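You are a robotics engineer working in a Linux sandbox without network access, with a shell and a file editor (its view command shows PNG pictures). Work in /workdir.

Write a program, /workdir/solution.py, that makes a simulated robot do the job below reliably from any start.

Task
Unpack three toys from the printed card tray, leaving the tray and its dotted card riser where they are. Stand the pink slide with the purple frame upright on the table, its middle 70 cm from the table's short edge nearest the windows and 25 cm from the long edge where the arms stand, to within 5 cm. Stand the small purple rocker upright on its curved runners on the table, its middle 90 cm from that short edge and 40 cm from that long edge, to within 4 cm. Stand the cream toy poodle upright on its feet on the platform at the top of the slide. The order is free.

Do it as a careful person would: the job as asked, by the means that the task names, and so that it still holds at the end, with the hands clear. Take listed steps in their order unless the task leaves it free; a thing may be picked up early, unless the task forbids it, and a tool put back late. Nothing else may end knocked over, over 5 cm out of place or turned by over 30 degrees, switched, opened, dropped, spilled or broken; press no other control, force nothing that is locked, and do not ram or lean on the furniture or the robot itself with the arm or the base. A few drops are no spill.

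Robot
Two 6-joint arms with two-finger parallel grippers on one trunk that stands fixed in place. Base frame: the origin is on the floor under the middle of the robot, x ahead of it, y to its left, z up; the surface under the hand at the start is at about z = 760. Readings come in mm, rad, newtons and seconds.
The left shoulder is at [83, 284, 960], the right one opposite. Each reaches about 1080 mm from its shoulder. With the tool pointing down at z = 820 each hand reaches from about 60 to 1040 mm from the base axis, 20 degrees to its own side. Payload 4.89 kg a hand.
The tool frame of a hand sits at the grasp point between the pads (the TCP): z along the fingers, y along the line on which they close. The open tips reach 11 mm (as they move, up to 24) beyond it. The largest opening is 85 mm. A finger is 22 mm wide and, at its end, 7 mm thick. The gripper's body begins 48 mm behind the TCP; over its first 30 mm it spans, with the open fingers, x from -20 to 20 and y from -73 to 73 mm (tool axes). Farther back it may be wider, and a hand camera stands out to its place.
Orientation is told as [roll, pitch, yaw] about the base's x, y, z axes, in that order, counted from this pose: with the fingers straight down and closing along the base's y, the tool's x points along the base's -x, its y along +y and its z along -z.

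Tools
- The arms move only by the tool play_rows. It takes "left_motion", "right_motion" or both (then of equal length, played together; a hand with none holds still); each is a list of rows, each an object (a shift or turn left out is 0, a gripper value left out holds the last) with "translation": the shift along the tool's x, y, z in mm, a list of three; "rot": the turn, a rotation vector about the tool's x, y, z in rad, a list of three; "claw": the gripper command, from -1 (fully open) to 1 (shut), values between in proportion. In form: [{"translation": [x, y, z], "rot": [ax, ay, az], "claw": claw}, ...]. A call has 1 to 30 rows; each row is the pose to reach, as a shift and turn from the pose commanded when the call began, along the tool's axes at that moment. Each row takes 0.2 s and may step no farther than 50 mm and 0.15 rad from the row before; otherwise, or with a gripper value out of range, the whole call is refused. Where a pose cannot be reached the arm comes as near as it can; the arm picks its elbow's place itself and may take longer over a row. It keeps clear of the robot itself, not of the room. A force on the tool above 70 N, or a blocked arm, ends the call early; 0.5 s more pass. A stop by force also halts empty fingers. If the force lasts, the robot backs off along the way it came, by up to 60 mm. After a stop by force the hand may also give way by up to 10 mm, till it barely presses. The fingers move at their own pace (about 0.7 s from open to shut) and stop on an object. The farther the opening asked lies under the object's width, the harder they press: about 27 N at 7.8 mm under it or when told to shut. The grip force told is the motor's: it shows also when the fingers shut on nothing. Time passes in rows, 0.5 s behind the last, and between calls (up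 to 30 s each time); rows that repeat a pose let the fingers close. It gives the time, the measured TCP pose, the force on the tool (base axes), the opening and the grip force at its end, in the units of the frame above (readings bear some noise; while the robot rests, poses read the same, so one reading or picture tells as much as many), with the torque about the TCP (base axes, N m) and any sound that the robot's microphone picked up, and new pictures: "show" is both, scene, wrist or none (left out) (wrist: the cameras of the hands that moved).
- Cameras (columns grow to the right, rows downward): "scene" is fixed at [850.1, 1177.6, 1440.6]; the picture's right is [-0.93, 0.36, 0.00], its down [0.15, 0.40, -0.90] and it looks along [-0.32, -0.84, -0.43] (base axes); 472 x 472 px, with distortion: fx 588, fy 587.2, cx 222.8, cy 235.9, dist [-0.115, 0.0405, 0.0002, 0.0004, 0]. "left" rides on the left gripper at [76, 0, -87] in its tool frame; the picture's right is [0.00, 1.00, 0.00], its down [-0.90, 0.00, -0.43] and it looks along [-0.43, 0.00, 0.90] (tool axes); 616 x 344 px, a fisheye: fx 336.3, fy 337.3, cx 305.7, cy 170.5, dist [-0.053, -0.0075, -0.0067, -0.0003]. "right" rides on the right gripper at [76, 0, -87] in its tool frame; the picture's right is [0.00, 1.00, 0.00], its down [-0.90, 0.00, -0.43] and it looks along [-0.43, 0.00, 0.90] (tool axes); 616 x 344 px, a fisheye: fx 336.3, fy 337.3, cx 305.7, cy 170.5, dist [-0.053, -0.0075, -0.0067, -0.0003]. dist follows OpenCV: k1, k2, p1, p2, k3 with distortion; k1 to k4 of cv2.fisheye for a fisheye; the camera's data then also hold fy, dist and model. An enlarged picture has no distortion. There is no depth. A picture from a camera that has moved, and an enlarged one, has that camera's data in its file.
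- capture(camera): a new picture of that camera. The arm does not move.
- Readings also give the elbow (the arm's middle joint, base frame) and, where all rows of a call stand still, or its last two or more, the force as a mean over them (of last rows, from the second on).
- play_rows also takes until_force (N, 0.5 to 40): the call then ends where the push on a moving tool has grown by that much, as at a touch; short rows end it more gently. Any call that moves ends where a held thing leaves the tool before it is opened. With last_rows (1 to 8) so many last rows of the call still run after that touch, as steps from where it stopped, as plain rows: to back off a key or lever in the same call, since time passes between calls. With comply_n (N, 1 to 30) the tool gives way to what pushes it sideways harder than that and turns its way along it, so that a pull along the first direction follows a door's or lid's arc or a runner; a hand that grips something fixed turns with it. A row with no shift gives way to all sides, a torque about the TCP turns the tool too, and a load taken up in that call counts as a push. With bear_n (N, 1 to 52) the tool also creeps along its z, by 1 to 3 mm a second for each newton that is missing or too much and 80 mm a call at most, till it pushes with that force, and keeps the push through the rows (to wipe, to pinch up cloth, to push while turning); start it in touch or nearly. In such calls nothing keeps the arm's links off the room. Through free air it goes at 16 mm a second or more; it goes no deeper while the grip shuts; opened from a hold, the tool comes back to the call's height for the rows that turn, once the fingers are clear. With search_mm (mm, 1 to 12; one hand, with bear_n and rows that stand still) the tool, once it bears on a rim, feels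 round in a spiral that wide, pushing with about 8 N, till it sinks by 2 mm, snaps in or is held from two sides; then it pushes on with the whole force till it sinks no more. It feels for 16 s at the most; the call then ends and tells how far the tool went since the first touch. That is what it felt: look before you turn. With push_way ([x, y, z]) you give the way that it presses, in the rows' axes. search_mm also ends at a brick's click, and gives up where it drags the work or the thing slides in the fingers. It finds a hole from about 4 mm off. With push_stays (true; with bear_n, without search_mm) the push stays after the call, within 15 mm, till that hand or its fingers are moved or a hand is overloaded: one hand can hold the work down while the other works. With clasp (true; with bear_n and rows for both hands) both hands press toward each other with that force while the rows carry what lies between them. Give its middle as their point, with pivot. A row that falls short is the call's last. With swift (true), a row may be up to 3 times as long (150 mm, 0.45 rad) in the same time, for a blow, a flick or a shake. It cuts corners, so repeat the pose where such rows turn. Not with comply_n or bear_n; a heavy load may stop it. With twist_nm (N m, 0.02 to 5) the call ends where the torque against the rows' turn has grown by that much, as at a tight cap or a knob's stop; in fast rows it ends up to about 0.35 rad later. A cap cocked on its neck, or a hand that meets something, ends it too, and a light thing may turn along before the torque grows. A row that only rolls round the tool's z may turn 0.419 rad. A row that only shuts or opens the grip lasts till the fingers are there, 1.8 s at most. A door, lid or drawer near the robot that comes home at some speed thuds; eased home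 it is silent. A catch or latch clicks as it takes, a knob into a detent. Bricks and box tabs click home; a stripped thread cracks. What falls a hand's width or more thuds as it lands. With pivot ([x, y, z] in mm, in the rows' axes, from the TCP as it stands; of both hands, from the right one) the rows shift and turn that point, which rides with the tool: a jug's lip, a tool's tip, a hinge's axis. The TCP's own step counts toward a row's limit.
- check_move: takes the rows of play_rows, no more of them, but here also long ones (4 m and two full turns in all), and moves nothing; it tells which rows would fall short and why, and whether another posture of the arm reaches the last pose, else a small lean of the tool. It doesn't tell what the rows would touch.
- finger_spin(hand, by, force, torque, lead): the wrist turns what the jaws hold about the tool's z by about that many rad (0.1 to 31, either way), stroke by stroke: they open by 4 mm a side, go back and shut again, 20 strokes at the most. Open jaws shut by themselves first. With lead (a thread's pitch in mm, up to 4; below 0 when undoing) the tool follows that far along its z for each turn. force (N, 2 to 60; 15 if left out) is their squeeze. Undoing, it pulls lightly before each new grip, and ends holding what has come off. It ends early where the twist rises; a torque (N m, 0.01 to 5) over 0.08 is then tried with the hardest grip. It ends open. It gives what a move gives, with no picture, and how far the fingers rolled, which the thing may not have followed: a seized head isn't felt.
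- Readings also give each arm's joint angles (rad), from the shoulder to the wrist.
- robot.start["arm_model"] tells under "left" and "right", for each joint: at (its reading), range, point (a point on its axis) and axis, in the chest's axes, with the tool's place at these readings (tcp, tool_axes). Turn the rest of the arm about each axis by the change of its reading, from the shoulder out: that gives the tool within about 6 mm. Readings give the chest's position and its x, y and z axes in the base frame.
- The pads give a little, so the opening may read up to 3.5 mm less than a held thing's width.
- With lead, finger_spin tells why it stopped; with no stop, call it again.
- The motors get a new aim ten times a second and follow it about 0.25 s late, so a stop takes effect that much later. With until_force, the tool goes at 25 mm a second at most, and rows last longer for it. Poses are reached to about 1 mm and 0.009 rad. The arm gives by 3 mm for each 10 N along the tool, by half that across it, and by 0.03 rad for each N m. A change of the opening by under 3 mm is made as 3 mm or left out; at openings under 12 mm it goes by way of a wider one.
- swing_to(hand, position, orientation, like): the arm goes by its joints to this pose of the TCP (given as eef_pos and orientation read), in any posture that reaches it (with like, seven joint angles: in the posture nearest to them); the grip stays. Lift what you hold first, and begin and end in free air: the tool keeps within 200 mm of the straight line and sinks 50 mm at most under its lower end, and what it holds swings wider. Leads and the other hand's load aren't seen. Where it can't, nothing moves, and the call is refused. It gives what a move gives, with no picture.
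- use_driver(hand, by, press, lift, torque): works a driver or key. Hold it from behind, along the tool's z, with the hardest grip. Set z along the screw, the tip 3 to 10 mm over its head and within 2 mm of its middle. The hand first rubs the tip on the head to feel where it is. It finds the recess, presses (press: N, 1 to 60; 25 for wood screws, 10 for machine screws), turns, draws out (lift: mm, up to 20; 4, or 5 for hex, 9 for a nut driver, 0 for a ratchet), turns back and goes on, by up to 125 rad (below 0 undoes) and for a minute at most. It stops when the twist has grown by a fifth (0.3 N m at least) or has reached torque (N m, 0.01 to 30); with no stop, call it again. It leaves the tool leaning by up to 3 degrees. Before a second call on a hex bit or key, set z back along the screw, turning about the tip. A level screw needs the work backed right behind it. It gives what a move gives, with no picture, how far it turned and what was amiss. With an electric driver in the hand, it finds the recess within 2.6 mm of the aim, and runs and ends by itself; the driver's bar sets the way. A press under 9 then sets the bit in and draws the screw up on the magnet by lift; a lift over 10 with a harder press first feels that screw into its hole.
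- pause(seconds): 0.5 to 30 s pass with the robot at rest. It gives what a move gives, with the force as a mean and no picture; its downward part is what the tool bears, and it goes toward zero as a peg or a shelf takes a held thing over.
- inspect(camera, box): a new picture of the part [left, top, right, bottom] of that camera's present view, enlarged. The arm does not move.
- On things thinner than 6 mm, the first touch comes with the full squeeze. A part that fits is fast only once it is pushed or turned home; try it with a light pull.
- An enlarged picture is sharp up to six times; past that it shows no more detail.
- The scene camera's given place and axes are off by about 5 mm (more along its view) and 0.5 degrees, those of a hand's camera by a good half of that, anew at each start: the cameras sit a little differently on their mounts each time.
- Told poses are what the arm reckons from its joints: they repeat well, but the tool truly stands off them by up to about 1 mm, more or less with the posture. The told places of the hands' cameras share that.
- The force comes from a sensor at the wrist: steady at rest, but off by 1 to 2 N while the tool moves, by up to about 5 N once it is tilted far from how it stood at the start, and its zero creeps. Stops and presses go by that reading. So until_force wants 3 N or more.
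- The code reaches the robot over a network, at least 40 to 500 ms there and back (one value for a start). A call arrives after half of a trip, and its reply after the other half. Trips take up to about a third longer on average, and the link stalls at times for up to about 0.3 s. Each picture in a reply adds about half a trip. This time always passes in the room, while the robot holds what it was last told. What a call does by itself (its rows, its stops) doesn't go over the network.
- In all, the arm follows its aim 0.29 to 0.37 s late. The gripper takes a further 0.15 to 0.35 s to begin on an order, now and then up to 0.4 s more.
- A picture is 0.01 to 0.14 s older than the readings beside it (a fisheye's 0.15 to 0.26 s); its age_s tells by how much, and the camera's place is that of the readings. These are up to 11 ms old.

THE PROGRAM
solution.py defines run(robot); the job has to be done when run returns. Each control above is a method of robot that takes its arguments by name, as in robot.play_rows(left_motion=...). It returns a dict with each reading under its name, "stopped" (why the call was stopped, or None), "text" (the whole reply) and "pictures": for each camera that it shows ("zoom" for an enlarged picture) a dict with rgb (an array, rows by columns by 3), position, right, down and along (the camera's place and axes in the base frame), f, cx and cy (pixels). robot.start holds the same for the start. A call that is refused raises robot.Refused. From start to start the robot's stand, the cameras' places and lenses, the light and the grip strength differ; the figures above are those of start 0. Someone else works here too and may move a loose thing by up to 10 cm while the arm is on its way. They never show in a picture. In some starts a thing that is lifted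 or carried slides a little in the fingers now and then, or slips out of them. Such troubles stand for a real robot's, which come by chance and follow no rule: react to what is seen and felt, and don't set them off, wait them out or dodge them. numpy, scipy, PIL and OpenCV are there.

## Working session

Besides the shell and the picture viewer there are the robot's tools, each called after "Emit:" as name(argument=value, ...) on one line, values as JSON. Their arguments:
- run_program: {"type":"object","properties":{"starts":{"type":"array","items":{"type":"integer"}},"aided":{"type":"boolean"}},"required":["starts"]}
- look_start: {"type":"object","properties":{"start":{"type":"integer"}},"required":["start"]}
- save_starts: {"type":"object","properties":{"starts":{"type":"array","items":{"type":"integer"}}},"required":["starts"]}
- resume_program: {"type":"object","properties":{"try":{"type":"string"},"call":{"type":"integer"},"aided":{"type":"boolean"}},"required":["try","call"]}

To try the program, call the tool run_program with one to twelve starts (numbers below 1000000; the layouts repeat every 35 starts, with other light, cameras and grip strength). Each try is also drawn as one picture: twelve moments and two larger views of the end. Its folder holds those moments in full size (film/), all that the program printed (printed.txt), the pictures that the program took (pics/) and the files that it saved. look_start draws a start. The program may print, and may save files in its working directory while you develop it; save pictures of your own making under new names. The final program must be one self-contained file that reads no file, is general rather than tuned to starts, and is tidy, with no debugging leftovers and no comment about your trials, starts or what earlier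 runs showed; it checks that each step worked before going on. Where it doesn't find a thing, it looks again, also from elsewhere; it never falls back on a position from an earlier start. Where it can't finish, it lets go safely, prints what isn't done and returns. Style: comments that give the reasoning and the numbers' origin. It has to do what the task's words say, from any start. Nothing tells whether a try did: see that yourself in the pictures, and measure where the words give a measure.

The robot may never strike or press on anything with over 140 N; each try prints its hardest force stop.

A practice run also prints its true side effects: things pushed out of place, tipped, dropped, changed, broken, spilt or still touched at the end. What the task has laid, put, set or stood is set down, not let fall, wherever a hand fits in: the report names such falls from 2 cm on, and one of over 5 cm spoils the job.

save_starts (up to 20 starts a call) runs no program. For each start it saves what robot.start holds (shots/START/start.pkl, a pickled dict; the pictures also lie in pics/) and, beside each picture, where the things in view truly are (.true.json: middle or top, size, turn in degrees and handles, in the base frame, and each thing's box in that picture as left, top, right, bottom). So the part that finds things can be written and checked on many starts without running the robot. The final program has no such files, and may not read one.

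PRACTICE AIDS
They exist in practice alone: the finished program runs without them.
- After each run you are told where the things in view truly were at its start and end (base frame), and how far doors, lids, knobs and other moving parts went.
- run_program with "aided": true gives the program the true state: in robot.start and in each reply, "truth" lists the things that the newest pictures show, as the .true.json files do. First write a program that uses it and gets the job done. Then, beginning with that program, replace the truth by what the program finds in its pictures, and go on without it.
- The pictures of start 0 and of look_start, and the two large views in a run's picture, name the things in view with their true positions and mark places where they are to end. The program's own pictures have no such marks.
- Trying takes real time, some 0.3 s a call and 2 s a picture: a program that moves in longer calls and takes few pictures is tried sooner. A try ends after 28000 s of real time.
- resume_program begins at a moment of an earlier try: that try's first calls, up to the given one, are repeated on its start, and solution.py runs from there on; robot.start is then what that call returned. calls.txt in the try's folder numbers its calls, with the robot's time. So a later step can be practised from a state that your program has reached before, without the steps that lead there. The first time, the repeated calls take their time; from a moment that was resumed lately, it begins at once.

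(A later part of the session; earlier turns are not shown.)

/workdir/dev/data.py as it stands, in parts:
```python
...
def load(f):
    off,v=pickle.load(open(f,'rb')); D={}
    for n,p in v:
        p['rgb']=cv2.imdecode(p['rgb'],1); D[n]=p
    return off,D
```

```bash
cd /workdir && ls -la . dev runs && cat dev/base.py
```

```text
.:
total 52
drwxr-xr-x  7 agent agent 4096 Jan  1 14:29 .
drwxr-xr-x 22 root  root  4096 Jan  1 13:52 ..
drwxr-xr-x  2 agent agent 4096 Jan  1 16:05 dev
-rw-r--r--  1 agent agent  555 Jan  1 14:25 mont.py
drwxr-xr-x  2 agent agent 4096 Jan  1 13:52 pics
drwxr-xr-x 18 agent agent 4096 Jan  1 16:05 runs
drwxr-xr-x 37 agent agent 4096 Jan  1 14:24 shots
-rw-r--r--  1 agent agent 7572 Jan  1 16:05 solution.py
drwxr-xr-x  3 agent agent 4096 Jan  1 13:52 start0
-rw-r--r--  1 agent agent 1018 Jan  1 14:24 tab.py

dev:
total 56
drwxr-xr-x 2 agent agent 4096 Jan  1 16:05 .
drwxr-xr-x 7 agent agent 4096 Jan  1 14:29 ..
-rw-r--r-- 1 agent agent 6374 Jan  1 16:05 base.py
-rw-r--r-- 1 agent agent  163 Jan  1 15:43 data.py
-rw-r--r-- 1 agent agent  237 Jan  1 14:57 dump.py
-rw-r--r-- 1 agent agent 1087 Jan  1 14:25 ex1.py
-rw-r--r-- 1 agent agent 3089 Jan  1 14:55 ex2.py
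-rw-r--r-- 1 agent agent 2511 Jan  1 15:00 ex3.py
-rw-r--r-- 1 agent agent 2250 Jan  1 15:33 ex4.py
-rw-r--r-- 1 agent agent 5578 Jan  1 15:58 ex5.py
-rw-r--r-- 1 agent agent 1198 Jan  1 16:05 ex6.py
-rw-r--r-- 1 agent agent 1148 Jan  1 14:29 rect.py

runs:
total 72
drwxr-xr-x 18 agent agent 4096 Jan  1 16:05 .
drwxr-xr-x  7 agent agent 4096 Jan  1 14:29 ..
drwxr-xr-x  4 agent agent 4096 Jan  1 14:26 003_start0
drwxr-xr-x  4 agent agent 4096 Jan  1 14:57 004_start0
drwxr-xr-x  4 agent agent 4096 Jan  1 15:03 005_start0
drwxr-xr-x  4 agent agent 4096 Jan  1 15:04 005_start1
drwxr-xr-x  4 agent agent 4096 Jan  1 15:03 005_start2
drwxr-xr-x  4 agent agent 4096 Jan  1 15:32 006_start1
drwxr-xr-x  4 agent agent 4096 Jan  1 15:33 006_start3
drwxr-xr-x  4 agent agent 4096 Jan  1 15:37 007_start1
drwxr-xr-x  4 agent agent 4096 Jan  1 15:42 008_start2
drwxr-xr-x  4 agent agent 4096 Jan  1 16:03 009_start11
drwxr-xr-x  4 agent agent 4096 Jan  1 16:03 009_start13
drwxr-xr-x  4 agent agent 4096 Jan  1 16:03 009_start2
drwxr-xr-x  4 agent agent 4096 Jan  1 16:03 009_start4
drwxr-xr-x  4 agent agent 4096 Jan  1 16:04 009_start5
drwxr-xr-x  4 agent agent 4096 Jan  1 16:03 009_start7
drwxr-xr-x  4 agent agent 4096 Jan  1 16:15 010_start13
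import numpy as np, cv2, pickle, time
from scipy.spatial.transform import Rotation as Rot
R0=np.diag([-1.,1.,-1.])
def unit(v):
    v=np.asarray(v,float); return v/np.linalg.norm(v)
def rpy2R(o): return Rot.from_euler('xyz',o).as_matrix()@R0
def R2rpy(R): return Rot.from_matrix(R@R0).as_euler('xyz')
def rv(v): return Rot.from_rotvec(v).as_matrix()
def logR(R): return Rot.from_matrix(R).as_rotvec()
CAM_P=np.array([76.,0,-87]); CAM_R=np.array([[0,1,0],[-.902,0,-.4316],[-.4316,0,.902]]).T
def look_pose(eye,target,down):
    a=unit(np.array(target,float)-eye); d=np.array(down,float); d=unit(d-a*(d@a)); r=np.cross(d,a)
    R=np.stack([r,d,a],1)@CAM_R.T
    R=Rot.from_matrix(R).as_matrix()
    return np.array(eye,float)-R@CAM_P,R
class Bot:
    def __init__(s,robot):
        s.r=robot; s.last=robot.start; s.n=0
    def pose(s,h): return np.array(s.last[h+'_eef_pos'],float),rpy2R(s.last[h+'_orientation'])
    def go(s,h,p,R,claw=None,step=45,turn=.14,hold=1,**kw):
        while True:
            p0,Ra=s.pose(h)
            t=Ra.T@(np.array(p,float)-p0); w=logR(Ra.T@R)
            n=max(1,int(np.ceil(max(np.linalg.norm(t)/step,np.linalg.norm(w)/turn))))
            rows=[{'translation':list(t*k/n),'rot':list(w*k/n)} for k in range(1,n+1)]
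            rows+= [dict(rows[-1]) for _ in range(hold)]
            if claw is not None:
                for r in rows: r['claw']=claw
            s.last=s.r.play_rows(**{h+'_motion':rows[:30]},**kw)
            if s.last['stopped']: print('stopped',s.last['stopped'])
            if len(rows)<=30 or s.last['stopped']: return s.last
    def zoom(s,h,box):
        return s.r.inspect(camera=h,box=[int(b) for b in box])['pictures']['zoom']
def project(pic,P):
    P=np.atleast_2d(P)-pic['position']
    x,y,z=P@pic['right'],P@pic['down'],P@pic['along']
    f=pic['f'];fy=pic.get('fy',f)
    if pic.get('model')=='fisheye':
        r=np.hypot(x,y);th=np.arctan2(r,z);k=pic['dist'];t2=th*th
        d=th*(1+t2*(k[0]+t2*(k[1]+t2*(k[2]+t2*k[3]))))/np.maximum(r,1e-9)
        return np.stack([f*x*d+pic['cx'],fy*y*d+pic['cy']],1)
    x=x/z;y=y/z
    if pic.get('model')=='radial':
        k=pic['dist'];r2=x*x+y*y;d=1+r2*(k[0]+r2*(k[1]+r2*k[4]))
        x,y=x*d+2*k[2]*x*y+k[3]*(r2+2*x*x),y*d+k[2]*(r2+2*y*y)+2*k[3]*x*y
    return np.stack([f*x+pic['cx'],fy*y+pic['cy']],1)
MIR=np.diag([1.,-1,1])
BASE=np.array([60.,-420,960]); L1,L2,OFF,L3,L4=425.,392.2,134.,100.,242.
QLO=np.array([-2.967,-1.658,.035,-1.152,-2.967,-3.054]); QHI=np.array([2.967,1.955,2.862,4.765,2.967,3.054])
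def fk(h,q):
    er=np.array([np.cos(q[0]),np.sin(q[0]),0]); et=np.array([-er[1],er[0],0]); up=np.array([0,0,1.])
    d=lambda a: np.sin(a)*er+np.cos(a)*up
    l=d(q[1]+q[2]-q[3]+np.pi/2)
    W=BASE+L1*d(q[1])+L2*d(q[1]+q[2])+OFF*et+L3*l
    n=np.cross(et,l)
    z=rv(-l*(q[4]-np.pi/2))@n
    x=rv(z*q[5])@(-l)
    R=np.stack([x,np.cross(z,x),z],1); p=W+L4*z
    return (MIR@p,MIR@R@MIR) if h=='left' else (p,R)
def ik(h,p,R):
    if h=='left': p,R=MIR@p,MIR@R@MIR
    z=R[:,2]; W=p-L4*z-BASE; r=np.hypot(W[0],W[1])
    if r<OFF: return None
    q0=np.arctan2(W[1],W[0])-np.arcsin(OFF/r)
    er=np.array([np.cos(q0),np.sin(q0),0]); et=np.array([-er[1],er[0],0])
    l=unit(np.cross(z,et)); V=W-L3*l; a,b=V@er,V[2]
    c=(a*a+b*b-L1*L1-L2*L2)/(2*L1*L2)
    if abs(c)>1: return None
    q2=np.arccos(c); q1=np.arctan2(a,b)-np.arctan2(L2*np.sin(q2),L1+L2*c)
    al=(np.arctan2(l@er,l[2])+np.pi/2)%(2*np.pi)-np.pi/2
    q3=q1+q2+np.pi/2-al
    n=np.cross(et,l); q4=np.pi/2+np.arctan2(np.cross(n,z)@-l,n@z)
    q5=np.arctan2(np.cross(-l,R[:,0])@z,-l@R[:,0])
    return np.array([q0,q1,q2,q3,q4,q5])
def joints(r,h): return np.delete(np.array(r[h+'_joint angles']),2)
def play(b,h,poses,claw=None,hold=1,**kw):
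    poses=list(poses)+[poses[-1]]*hold
    for i in range(0,len(poses),30):
        p0,Ra=b.pose(h)
        rows=[{'translation':list(Ra.T@(p-p0)),'rot':list(logR(Ra.T@R))} for p,R in poses[i:i+30]]
        if claw is not None:
            for r in rows: r['claw']=claw
        b.last=b.r.play_rows(**{h+'_motion':rows},**kw)
        for l in b.last['text'].split('\n'):
            if 'reach' in l: print('!!',l[:160])
        if b.last['stopped']:
            if 'as much as' not in b.last['stopped']: print(b.last['clock'],b.last['stopped'][:75])
            break
    return b.last
def jmove(b,h,p,R,**kw):
    pa,Ra=b.pose(h); qa=ik(h,pa,Ra); qb=ik(h,np.array(p,float),R)
    for n in range(1,200):
        P=[fk(h,qa+(qb-qa)*k/n) for k in range(n+1)]
        if all(np.linalg.norm(u[0]-v[0])<44 and np.linalg.norm(logR(u[1].T@v[1]))<.125 for u,v in zip(P,P[1:])): break
    P=P[1:]
    for i in range(0,n,20): 
        play(b,h,P[i:i+20],**kw)
    return b.last
def grip(b,h,w,n=1):
    b.last=b.r.play_rows(**{h+'_motion':[{'claw':float(np.clip(1-2*w/85,-1,1))}]*n}); return b.last
def zoom_at(b,h,t,rad):
    p,R=b.pose(h); pic=dict(b.r.start['pictures'][h]); C=R@CAM_R
    pic.update(position=p+R@CAM_P,right=C[:,0],down=C[:,1],along=C[:,2])
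    u=project(pic,np.array(t,float))[0]; w=min(171,rad/np.linalg.norm(np.array(t)-pic['position'])*pic['f'])
    u=np.clip(u,[w,w],[615-w,343-w])
    r=b.r.inspect(camera=h,box=[int(x) for x in (u[0]-w,u[1]-w,u[0]+w,u[1]+w)])
    z=r['pictures']['zoom']; z['truth']=r.get('truth'); z['tcp']=(p,R); z['width']=b.last[h+'_width']; return z
def frame(yaw):
    X=np.array([np.cos(np.radians(yaw)),np.sin(np.radians(yaw)),0]); return X,np.array([-X[1],X[0],0])
def toolR(z,x): z=unit(z); x=unit(x-z*(z@x)); return np.stack([x,np.cross(z,x),z],1)
def line(b,h,p,R=None,step=20,**kw):
    pa,Ra=b.pose(h); R=Ra if R is None else R; w=logR(Ra.T@R)
    n=max(1,int(np.ceil(max(np.linalg.norm(p-pa)/step,np.linalg.norm(w)/.1))))
    return play(b,h,[(pa+(p-pa)*k/n,Ra@rv(w*k/n)) for k in range(1,n+1)],**kw)
def st(b,h,tag):
    r=b.last; print(tag,r['clock'],r[h+'_eef_pos'],r[h+'_orientation'],'F',r[h+'_wrist_force'],r[h+'_torque'],'w',r[h+'_width'],r[h+'_grip_force'],r['stopped'])
up=np.array([0,0,1.])
def move(b,h,p,R,step=40,**kw):
    pa,Ra=b.pose(h); qa=ik(h,pa,Ra); qb=ik(h,np.array(p,float),R)
    if qb is None: print('no ik',p); return
    for n in range(1,200):
        P=[(pa+(p-pa)*k/n,fk(h,qa+(qb-qa)*k/n)[1]) for k in range(n+1)]
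        if all(np.linalg.norm(u[0]-v[0])<step and np.linalg.norm(logR(u[1].T@v[1]))<.12 for u,v in zip(P,P[1:])): break
    return play(b,h,P[1:],**kw)
```

```bash
cd /workdir && cat dev/ex5.py dev/data.py dev/rect.py dev/dump.py mont.py
```

```text
up=np.array([0,0,1.])
def move(b,h,p,R,step=40,**kw):
    pa,Ra=b.pose(h); qa=ik(h,pa,Ra); qb=ik(h,np.array(p,float),R)
    if qb is None: print('no ik',p); return
    for n in range(1,200):
        P=[(pa+(p-pa)*k/n,fk(h,qa+(qb-qa)*k/n)[1]) for k in range(n+1)]
        if all(np.linalg.norm(u[0]-v[0])<step and np.linalg.norm(logR(u[1].T@v[1]))<.12 for u,v in zip(P,P[1:])): break
    return play(b,h,P[1:],**kw)
def run(robot):
    b=Bot(robot); h='right'; T={}; out=[]; log=[]
    def keep(name,z):
        for t in z['truth']: T[t['name']]=t
        z['truth']={t['name']:t for t in z['truth'] if t['name'].startswith(('toy','slide','dotted','printed'))}
        z['rgb']=cv2.imencode('.png',z['rgb'])[1]; out.append((name,z))
    def wide(name):
        r=robot.capture(camera=h); z=r['pictures'][h]; z['truth']=r['truth']; z['tcp']=b.pose(h); z['width']=b.last[h+'_width']; keep(name,z)
    def shot(name,c,rad): keep(name,zoom_at(b,h,c,rad))
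    def view(c,az,tilt,dist,yaw=0):
        a,t=np.radians([az,tilt]); d=np.array([np.cos(a)*np.sin(t),np.sin(a)*np.sin(t),np.cos(t)]); dn=[np.cos(np.radians(yaw)),np.sin(np.radians(yaw)),0]
        p,R=look_pose(c+d*dist,c,dn); p,R=look_pose(c+d*dist,c+(R@CAM_R)[:,1]*dist*.13,dn); move(b,h,p,R)
    def near(y,ref): return ref+(y-ref+90)%180-90
    move(b,'left',np.array([250,800,1150.]),rpy2R([0,0,1.2]))
    for k,(eye,tg) in enumerate([((400,-480,1280),(400,-480,760)),((620,-620,1230),(520,-680,760)),((520,-150,1250),(720,-150,760)),((420,50,1250),(560,200,760))]):
        p,R=look_pose(np.array(eye,float),tg,[1,0,0]); move(b,h,p,R); wide(f'survey{k}')
    off=np.array(T['marble table centre']['top'])-[680,110,760]
    c=off+[330,160,790]
    for k,(az,tilt,yaw) in enumerate([(0,0,0),(-30,22,40),(-90,28,-30),(180,15,70)]):
        view(c,az,tilt,370,yaw); shot(f'tray{k}',c,190)
    RAD={'toy slide':135,'toy rocker':70,'toy poodle':55}
    def look(name,tag):
        c=np.array(T[name]['centre']); 
        for k,(az,tilt) in enumerate([(-70,27),(20,25)] if c[0]<520 and c[1]>0 else [(-85,27),(170,22)]):
            view(c,az,tilt,330); shot(f'{name[4:]}_{tag}{k}',c,RAD[name])
    def lying(name,H,ref=72):
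        t=T[name]; X,Z=frame(near(t['yaw'],ref)); return np.array(t['centre'])-H/2*Z,np.stack([X,-up,Z],1)
    def standing(name,H,ref):
        t=T[name]; X,Z=frame(near(t['yaw'],ref)); return np.array(t['centre'])-H/2*up,np.stack([X,Z,up],1)
    def transfer(name,get,pg,Rg,w,goal,H,tag='',drop=False):
        nm=name[4:]+tag
        def state(tag):
            t=T[name]; p,R=b.pose(h); log.append(f"{nm} {tag} t={b.last['clock']} {t['centre']} {t['yaw']} {t['tilt']} inhand {np.round(R.T@(np.array(t['centre'])-p)-Rg.T@(np.array([0,0,H/2])-pg))} w {b.last[h+'_width']}")
        for k in range(3):
            O,Ro=get(); P,R=O+Ro@pg,Ro@Rg
            move(b,h,P-R[:,2]*50+up*80,R,claw=1-2*w/85)
            line(b,h,P-R[:,2]*50); shot(nm+'_pre',T[name]['centre'],RAD[name]); state('pre')
            if np.linalg.norm(get()[0]-O)<3: break
            log.append('MOVED')
        line(b,h,P,step=10,until_force=6); grip(b,h,0); robot_w=b.last[h+'_width']
        ch=Rg.T@(np.array([0,0,H/2])-pg)
        def inhand(tag): p,R=b.pose(h); shot(nm+'_'+tag,p+R@ch,RAD[name]); state(tag); return b.last[h+'_width']>1 and not b.last['stopped']
        On,Rn=goal(); P2,R2=On+Rn@pg,Rn@Rg; z=max(P[2]+90,P2[2]+70)
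        line(b,h,np.array([P[0],P[1],z]))
        if inhand('lift'):
            move(b,h,np.array([P2[0],P2[1],z]),R2)
            if not b.last['stopped']: line(b,h,P2+up*25)
            if inhand('over'):
                if not drop: line(b,h,P2-up*6,step=4,until_force=4)
                grip(b,h,w); line(b,h,P2-R2[:,2]*50+up*(25 if drop else 0))
        p,R=b.pose(h); line(b,h,np.array([p[0],p[1],980]),step=40,claw=-1); wide(nm+'_wide'); state('end')
    look('toy slide','tray')
    th=np.radians(30); Rg=toolR(np.array([0,np.cos(th),-np.sin(th)]),up)
    X,Z=frame(72); Rn=np.stack([X,Z,up],1)
    transfer('toy slide',lambda:lying('toy slide',138),np.array([64,-27.5,58.])+2*Rg[:,2],Rg,82,lambda:(off+[500,-200,760],Rn),138)
    look('toy slide','table'); look('toy rocker','tray')
    X,Z=frame(10); Rl=np.stack([X,-up,Z],1)
    Rg=toolR(np.array([0,1.,0]),np.array([1.,0,0]))
    transfer('toy rocker',lambda:lying('toy rocker',45),np.array([0,13-24,13.]),Rg,40,lambda:(off+[600,-30,777.5],Rl),45)
    look('toy rocker','side')
    if abs(T['toy rocker']['tilt']-90)<4 and abs(T['toy rocker']['yaw']-10)<8:
        th=np.radians(40); Rg=toolR(np.array([0,np.cos(th),-np.sin(th)]),up)
        X,Z=frame(10); Rn=np.stack([X,Z,up],1)
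        transfer('toy rocker',lambda:lying('toy rocker',45,10),np.array([0,2,33.])-21*Rg[:,2],Rg,60,lambda:(off+[650,0,760],Rn),45,'2')
    look('toy rocker','table'); look('toy poodle','tray')
    def plat():
        t=T['slide platform']; X,Z=frame(near(t['yaw'],72)); return np.array(t['top']),np.stack([X,Z,up],1)
    Rg=toolR(-up,np.array([0,1.,0])); pg=np.array([0,0,38.])
    def floor():
        X,Z=frame(80); a=rv(X*.6); return off+[500,-20,765],a@np.stack([X,Z,up],1)
    ok=T['toy slide']['tilt']<5
    transfer('toy poodle',lambda:standing('toy poodle',38,100),pg,Rg,62,plat if ok else floor,38,drop=not ok)
    look('toy poodle','plat')
    if ok and T['toy poodle']['tilt']<5 and T['toy poodle']['centre'][2]>850:
        transfer('toy poodle',lambda:standing('toy poodle',38,80),pg,Rg,62,floor,38,'2',True); look('toy poodle','floor')
    pickle.dump((off,out),open('views.pkl','wb')); open('log.txt','w').write('\n'.join(log)+'\n')
import pickle,cv2,glob
def load(f):
    off,v=pickle.load(open(f,'rb')); D={}
    for n,p in v:
        p['rgb']=cv2.imdecode(p['rgb'],1); D[n]=p
    return off,D
import sys; sys.path.insert(0,'/workdir/dev')
from base import *
def rectify(pic,O,A,B,ar,br,s=6,grid=10):
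    a=np.arange(ar[0],ar[1],1/s); b=np.arange(br[1],br[0],-1/s)
    aa,bb=np.meshgrid(a,b)
    P=np.array(O,float)+aa.reshape(-1,1)*np.array(A,float)+bb.reshape(-1,1)*np.array(B,float)
    u=project(pic,P).astype(np.float32).reshape(len(b),len(a),2)
    im=cv2.remap(pic['rgb'][...,::-1].copy(),u[...,0],u[...,1],cv2.INTER_CUBIC)
    if grid:
        o=im.copy()
        for x in range(int(np.ceil(ar[0]/grid))*grid,int(ar[1]),grid):
            c=int(round((x-ar[0])*s)); cv2.line(o,(c,0),(c,len(b)),(0,0,0),1)
        for y in range(int(np.ceil(br[0]/grid))*grid,int(br[1]),grid):
            c=int(round((br[1]-y)*s)); cv2.line(o,(0,c),(len(a),c),(0,0,0),1)
        im=cv2.addWeighted(im,.65,o,.35,0)
        for x in range(int(np.ceil(ar[0]/grid))*grid,int(ar[1]),grid):
            c=int(round((x-ar[0])*s)); cv2.putText(im,str(x),(c+1,12),0,.38,(0,255,255),1)
        for y in range(int(np.ceil(br[0]/grid))*grid,int(br[1]),grid):
            c=int(round((br[1]-y)*s)); cv2.putText(im,str(y),(0,c-2),0,.38,(0,255,255),1)
    return im
import pickle,cv2,sys,os,glob
for f in glob.glob('/tmp/v/*'): os.remove(f)
os.makedirs('/tmp/v',exist_ok=True)
v=pickle.load(open(sys.argv[1],'rb'))
for n,p in v: cv2.imwrite(f'/tmp/v/{n}.png',p['rgb'][...,::-1])
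print([n for n,p in v])
import cv2,numpy as np,sys
def mont(files,out,cols,scale=1):
    ims=[cv2.imread(f) for f in files]
    ims=[cv2.resize(i,None,fx=scale,fy=scale,interpolation=cv2.INTER_CUBIC) for i in ims]
    h=max(i.shape[0] for i in ims);w=max(i.shape[1] for i in ims)
    rows=(len(ims)+cols-1)//cols
    M=np.zeros((rows*h,cols*w,3),np.uint8)
    for k,i in enumerate(ims):
        M[k//cols*h:k//cols*h+i.shape[0],k%cols*w:k%cols*w+i.shape[1]]=i
    cv2.imwrite(out,M)
if __name__=='__main__':
    mont(sys.argv[4:],sys.argv[1],int(sys.argv[2]),float(sys.argv[3]))
```

View /workdir/start0/pics/000_scene.png

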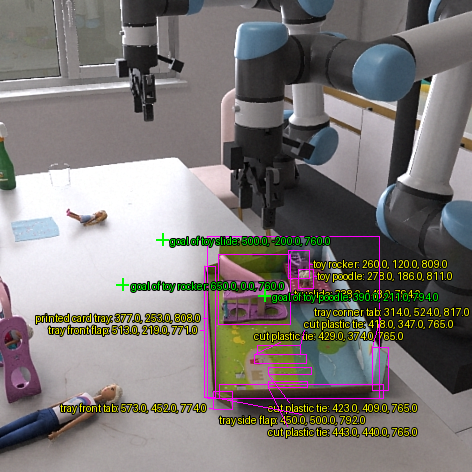

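View /tmp/m1.png

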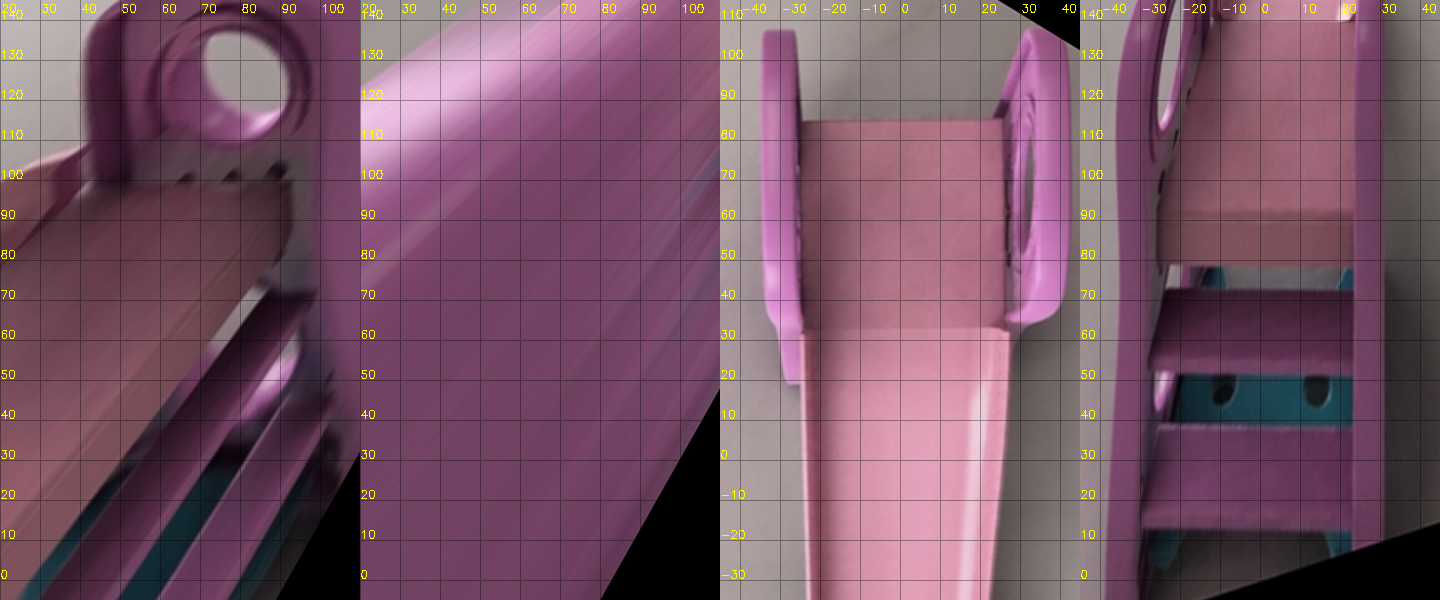

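```bash
cd /workdir && for s in 4 5; do echo == $s; grep slide runs/009_start$s/log.txt; done; grep -h slide runs/009_start{2,7,1?}/log.txt | head -30; ls runs/009_start4 runs/009_start4/film
```

```text
== 4
slide pre t=36.0 [438.0, 148.0, 794.0] 72.0 90 inhand [-0.  0. 50.] w 82.0
slide lift t=43.2 [438.0, 148.0, 883.0] 72.0 90 inhand [-0. -0.  1.] w 65.2
slide over t=49.3 [532.0, -189.0, 824.0] 68.0 57 inhand [-21.   3.  36.] w 66.4
slide end t=55.9 [509.0, -173.0, 791.0] 59.0 90 inhand [-128.   12.  179.] w 82.8
== 5
slide pre t=42.0 [388.0, 148.0, 794.0] 72.0 90 inhand [-0.  0. 50.] w 82.4
slide lift t=50.3 [413.0, 140.0, 868.0] 73.0 131 inhand [-14.   0.  27.] w 65.5
slide over t=57.2 [485.0, -194.0, 833.0] 70.0 39 inhand [-12.   1.  26.] w 65.5
slide end t=64.2 [436.0, -176.0, 791.0] 65.0 90 inhand [-118.    2.  197.] w 85.3
slide pre t=35.9 [438.0, 98.0, 794.0] 72.0 90 inhand [-0.  0. 50.] w 81.9
slide lift t=43.1 [440.0, 98.0, 883.0] 71.0 90 inhand [-0.  1.  2.] w 63.9
slide over t=49.0 [549.0, -248.0, 852.0] 70.0 1 inhand [-1.  1.  2.] w 63.9
slide end t=56.1 [549.0, -249.0, 829.0] 70.0 0 inhand [-119.    1.  120.] w 82.8
slide pre t=38.6 [438.0, 98.0, 794.0] 72.0 90 inhand [-0. -0. 49.] w 82.4
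slide lift t=46.1 [436.0, 97.0, 882.0] 72.0 90 inhand [ 1. -2.  0.] w 66.0
slide over t=52.9 [552.0, -253.0, 849.0] 74.0 1 inhand [-6. -2. -0.] w 63.6
slide end t=60.1 [551.0, -253.0, 829.0] 73.0 0 inhand [-121.   -2.  117.] w 82.8
slide pre t=38.0 [388.0, 98.0, 794.0] 72.0 90 inhand [-0. -0. 50.] w 82.4
slide lift t=45.4 [388.0, 97.0, 884.0] 72.0 90 inhand [ 0. -1. -0.] w 65.2
slide over t=51.4 [499.0, -250.0, 854.0] 72.0 0 inhand [-0. -1.  1.] w 65.2
slide end t=58.6 [499.0, -250.0, 829.0] 72.0 0 inhand [-119.   -0.  120.] w 85.2
slide pre t=35.1 [488.0, 148.0, 794.0] 72.0 90 inhand [ 0. -0. 50.] w 82.3
slide lift t=42.0 [488.0, 148.0, 884.0] 72.0 90 inhand [ 0. -0. -0.] w 65.3
slide over t=48.0 [600.0, -200.0, 854.0] 72.0 1 inhand [ 0. -0. -1.] w 65.3
slide end t=55.0 [600.0, -201.0, 829.0] 72.0 0 inhand [-120.   -2.  119.] w 84.7
runs/009_start4:
calls.txt
film
film.png
log.txt
pics
printed.txt
solution.py
views.pkl

runs/009_start4/film:
00_0s.png
01_13s.png
02_27s.png
03_39s.png
04_54s.png
05_71s.png
06_92s.png
07_106s.png
08_119s.png
09_134s.png
10_151s.png
11_163s.png
```

```bash
cd /workdir
cat > dev/show.py <<'E'
import sys; sys.path.insert(0,'/workdir/dev')
from data import *; import numpy as np
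def mont(ims,cols,size=None,out='/tmp/m.png'):
    if size: ims=[cv2.resize(i,None,fx=size/i.shape[1],fy=size/i.shape[1],interpolation=cv2.INTER_AREA) for i in ims]
    h=max(i.shape[0] for i in ims);w=max(i.shape[1] for i in ims)
    M=np.zeros(((len(ims)+cols-1)//cols*h,cols*w,3),np.uint8)
    for k,i in enumerate(ims): M[k//cols*h:k//cols*h+i.shape[0],k%cols*w:k%cols*w+i.shape[1]]=i
    cv2.imwrite(out,M[...,::-1])
FILES=sorted(glob.glob('/workdir/runs/00[89]*/views.pkl'))
if __name__=='__main__':
    ims=[]
    for k in sys.argv[1].split(','):
        off,D=load(FILES[int(k)])
        ims+=[D[n]['rgb'] if n in D else np.zeros((616,616,3),np.uint8) for n in sys.argv[4:]]
    mont(ims,int(sys.argv[2]),int(sys.argv[3]))
E
python3 dev/show.py 1,4 4 440 tray0 tray1 tray2 tray3; cp /tmp/m.png /tmp/m1.png; python3 dev/show.py 2,5 4 440 survey0 survey1 survey2 survey3; python3 -c "
import sys; sys.path.insert(0,'dev')
from show import *
print(FILES); off,D=load(FILES[1]); print(list(D)); print({k:v for k,v in D['tray0'].items() if k not in('rgb','truth')}); print(D['tray0']['truth'])"
```

```text
['/workdir/runs/008_start2/views.pkl', '/workdir/runs/009_start11/views.pkl', '/workdir/runs/009_start13/views.pkl', '/workdir/runs/009_start2/views.pkl', '/workdir/runs/009_start4/views.pkl', '/workdir/runs/009_start5/views.pkl', '/workdir/runs/009_start7/views.pkl']
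['survey0', 'survey1', 'survey2', 'survey3', 'tray0', 'tray1', 'tray2', 'tray3', 'slide_tray0', 'slide_tray1', 'slide_pre', 'slide_lift', 'slide_over', 'slide_wide', 'slide_table0', 'slide_table1', 'rocker_tray0', 'rocker_tray1', 'rocker_pre', 'rocker_lift', 'rocker_over', 'rocker_wide', 'rocker_side0', 'rocker_side1', 'rocker2_pre', 'rocker2_lift', 'rocker2_over', 'rocker2_wide', 'rocker_table0', 'rocker_table1', 'poodle_tray0', 'poodle_tray1', 'poodle_pre', 'poodle_lift', 'poodle_over', 'poodle_wide', 'poodle_plat0', 'poodle_plat1', 'poodle2_pre', 'poodle2_lift', 'poodle2_over', 'poodle2_wide', 'poodle_floor0', 'poodle_floor1']
{'position': array([ 329.1,  109.3, 1159. ]), 'right': array([ 2.2e-03,  1.0e+00, -2.0e-04]), 'down': array([ 0.9918, -0.0021,  0.1284]), 'along': array([ 1.284e-01, -5.000e-04, -9.918e-01]), 'f': 473.8, 'cx': 309.5, 'cy': 306.7, 'age_s': 0.256, 'tcp': (array([ 375.7,  109.5, 1052.7]), array([[-0.95046898,  0.00599996, -0.31076152],
       [ 0.00570288,  0.999982  ,  0.00186459],
       [ 0.31076711,  0.        , -0.95048609]])), 'width': 85.2}
{'toy rocker': {'name': 'toy rocker', 'centre': [260.0, 70.0, 809.0], 'size': [76.0, 35.0, 45.0], 'yaw': 72.0, 'tilt': 89, 'foot_top_z': [791.0, 828.0]}, 'toy slide': {'name': 'toy slide', 'centre': [388.0, 98.0, 794.0], 'size': [201.0, 63.0, 138.0], 'yaw': 72.0, 'tilt': 90, 'foot_top_z': [762.0, 826.0]}, 'toy poodle': {'name': 'toy poodle', 'centre': [278.0, 136.0, 811.0], 'size': [46.0, 23.0, 38.0], 'yaw': -80.0, 'tilt': 0, 'foot_top_z': [792.0, 830.0]}, 'slide platform': {'name': 'slide platform', 'top': [390.0, 161.0, 794.0], 'size': [50.0, 48.0], 'yaw': 72.0}, 'dotted card riser': {'name': 'dotted card riser', 'centre': [256.0, 103.0, 777.0], 'size': [135.0, 85.0, 30.0], 'yaw': 72.0, 'tilt': 0, 'foot_top_z':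 [762.0, 792.0]}, 'printed card tray': {'name': 'printed card tray', 'centre': [377.0, 203.0, 808.0], 'size': [462.0, 275.0, 97.0], 'yaw': 72.0, 'tilt': 0, 'foot_top_z': [759.0, 857.0]}}
```

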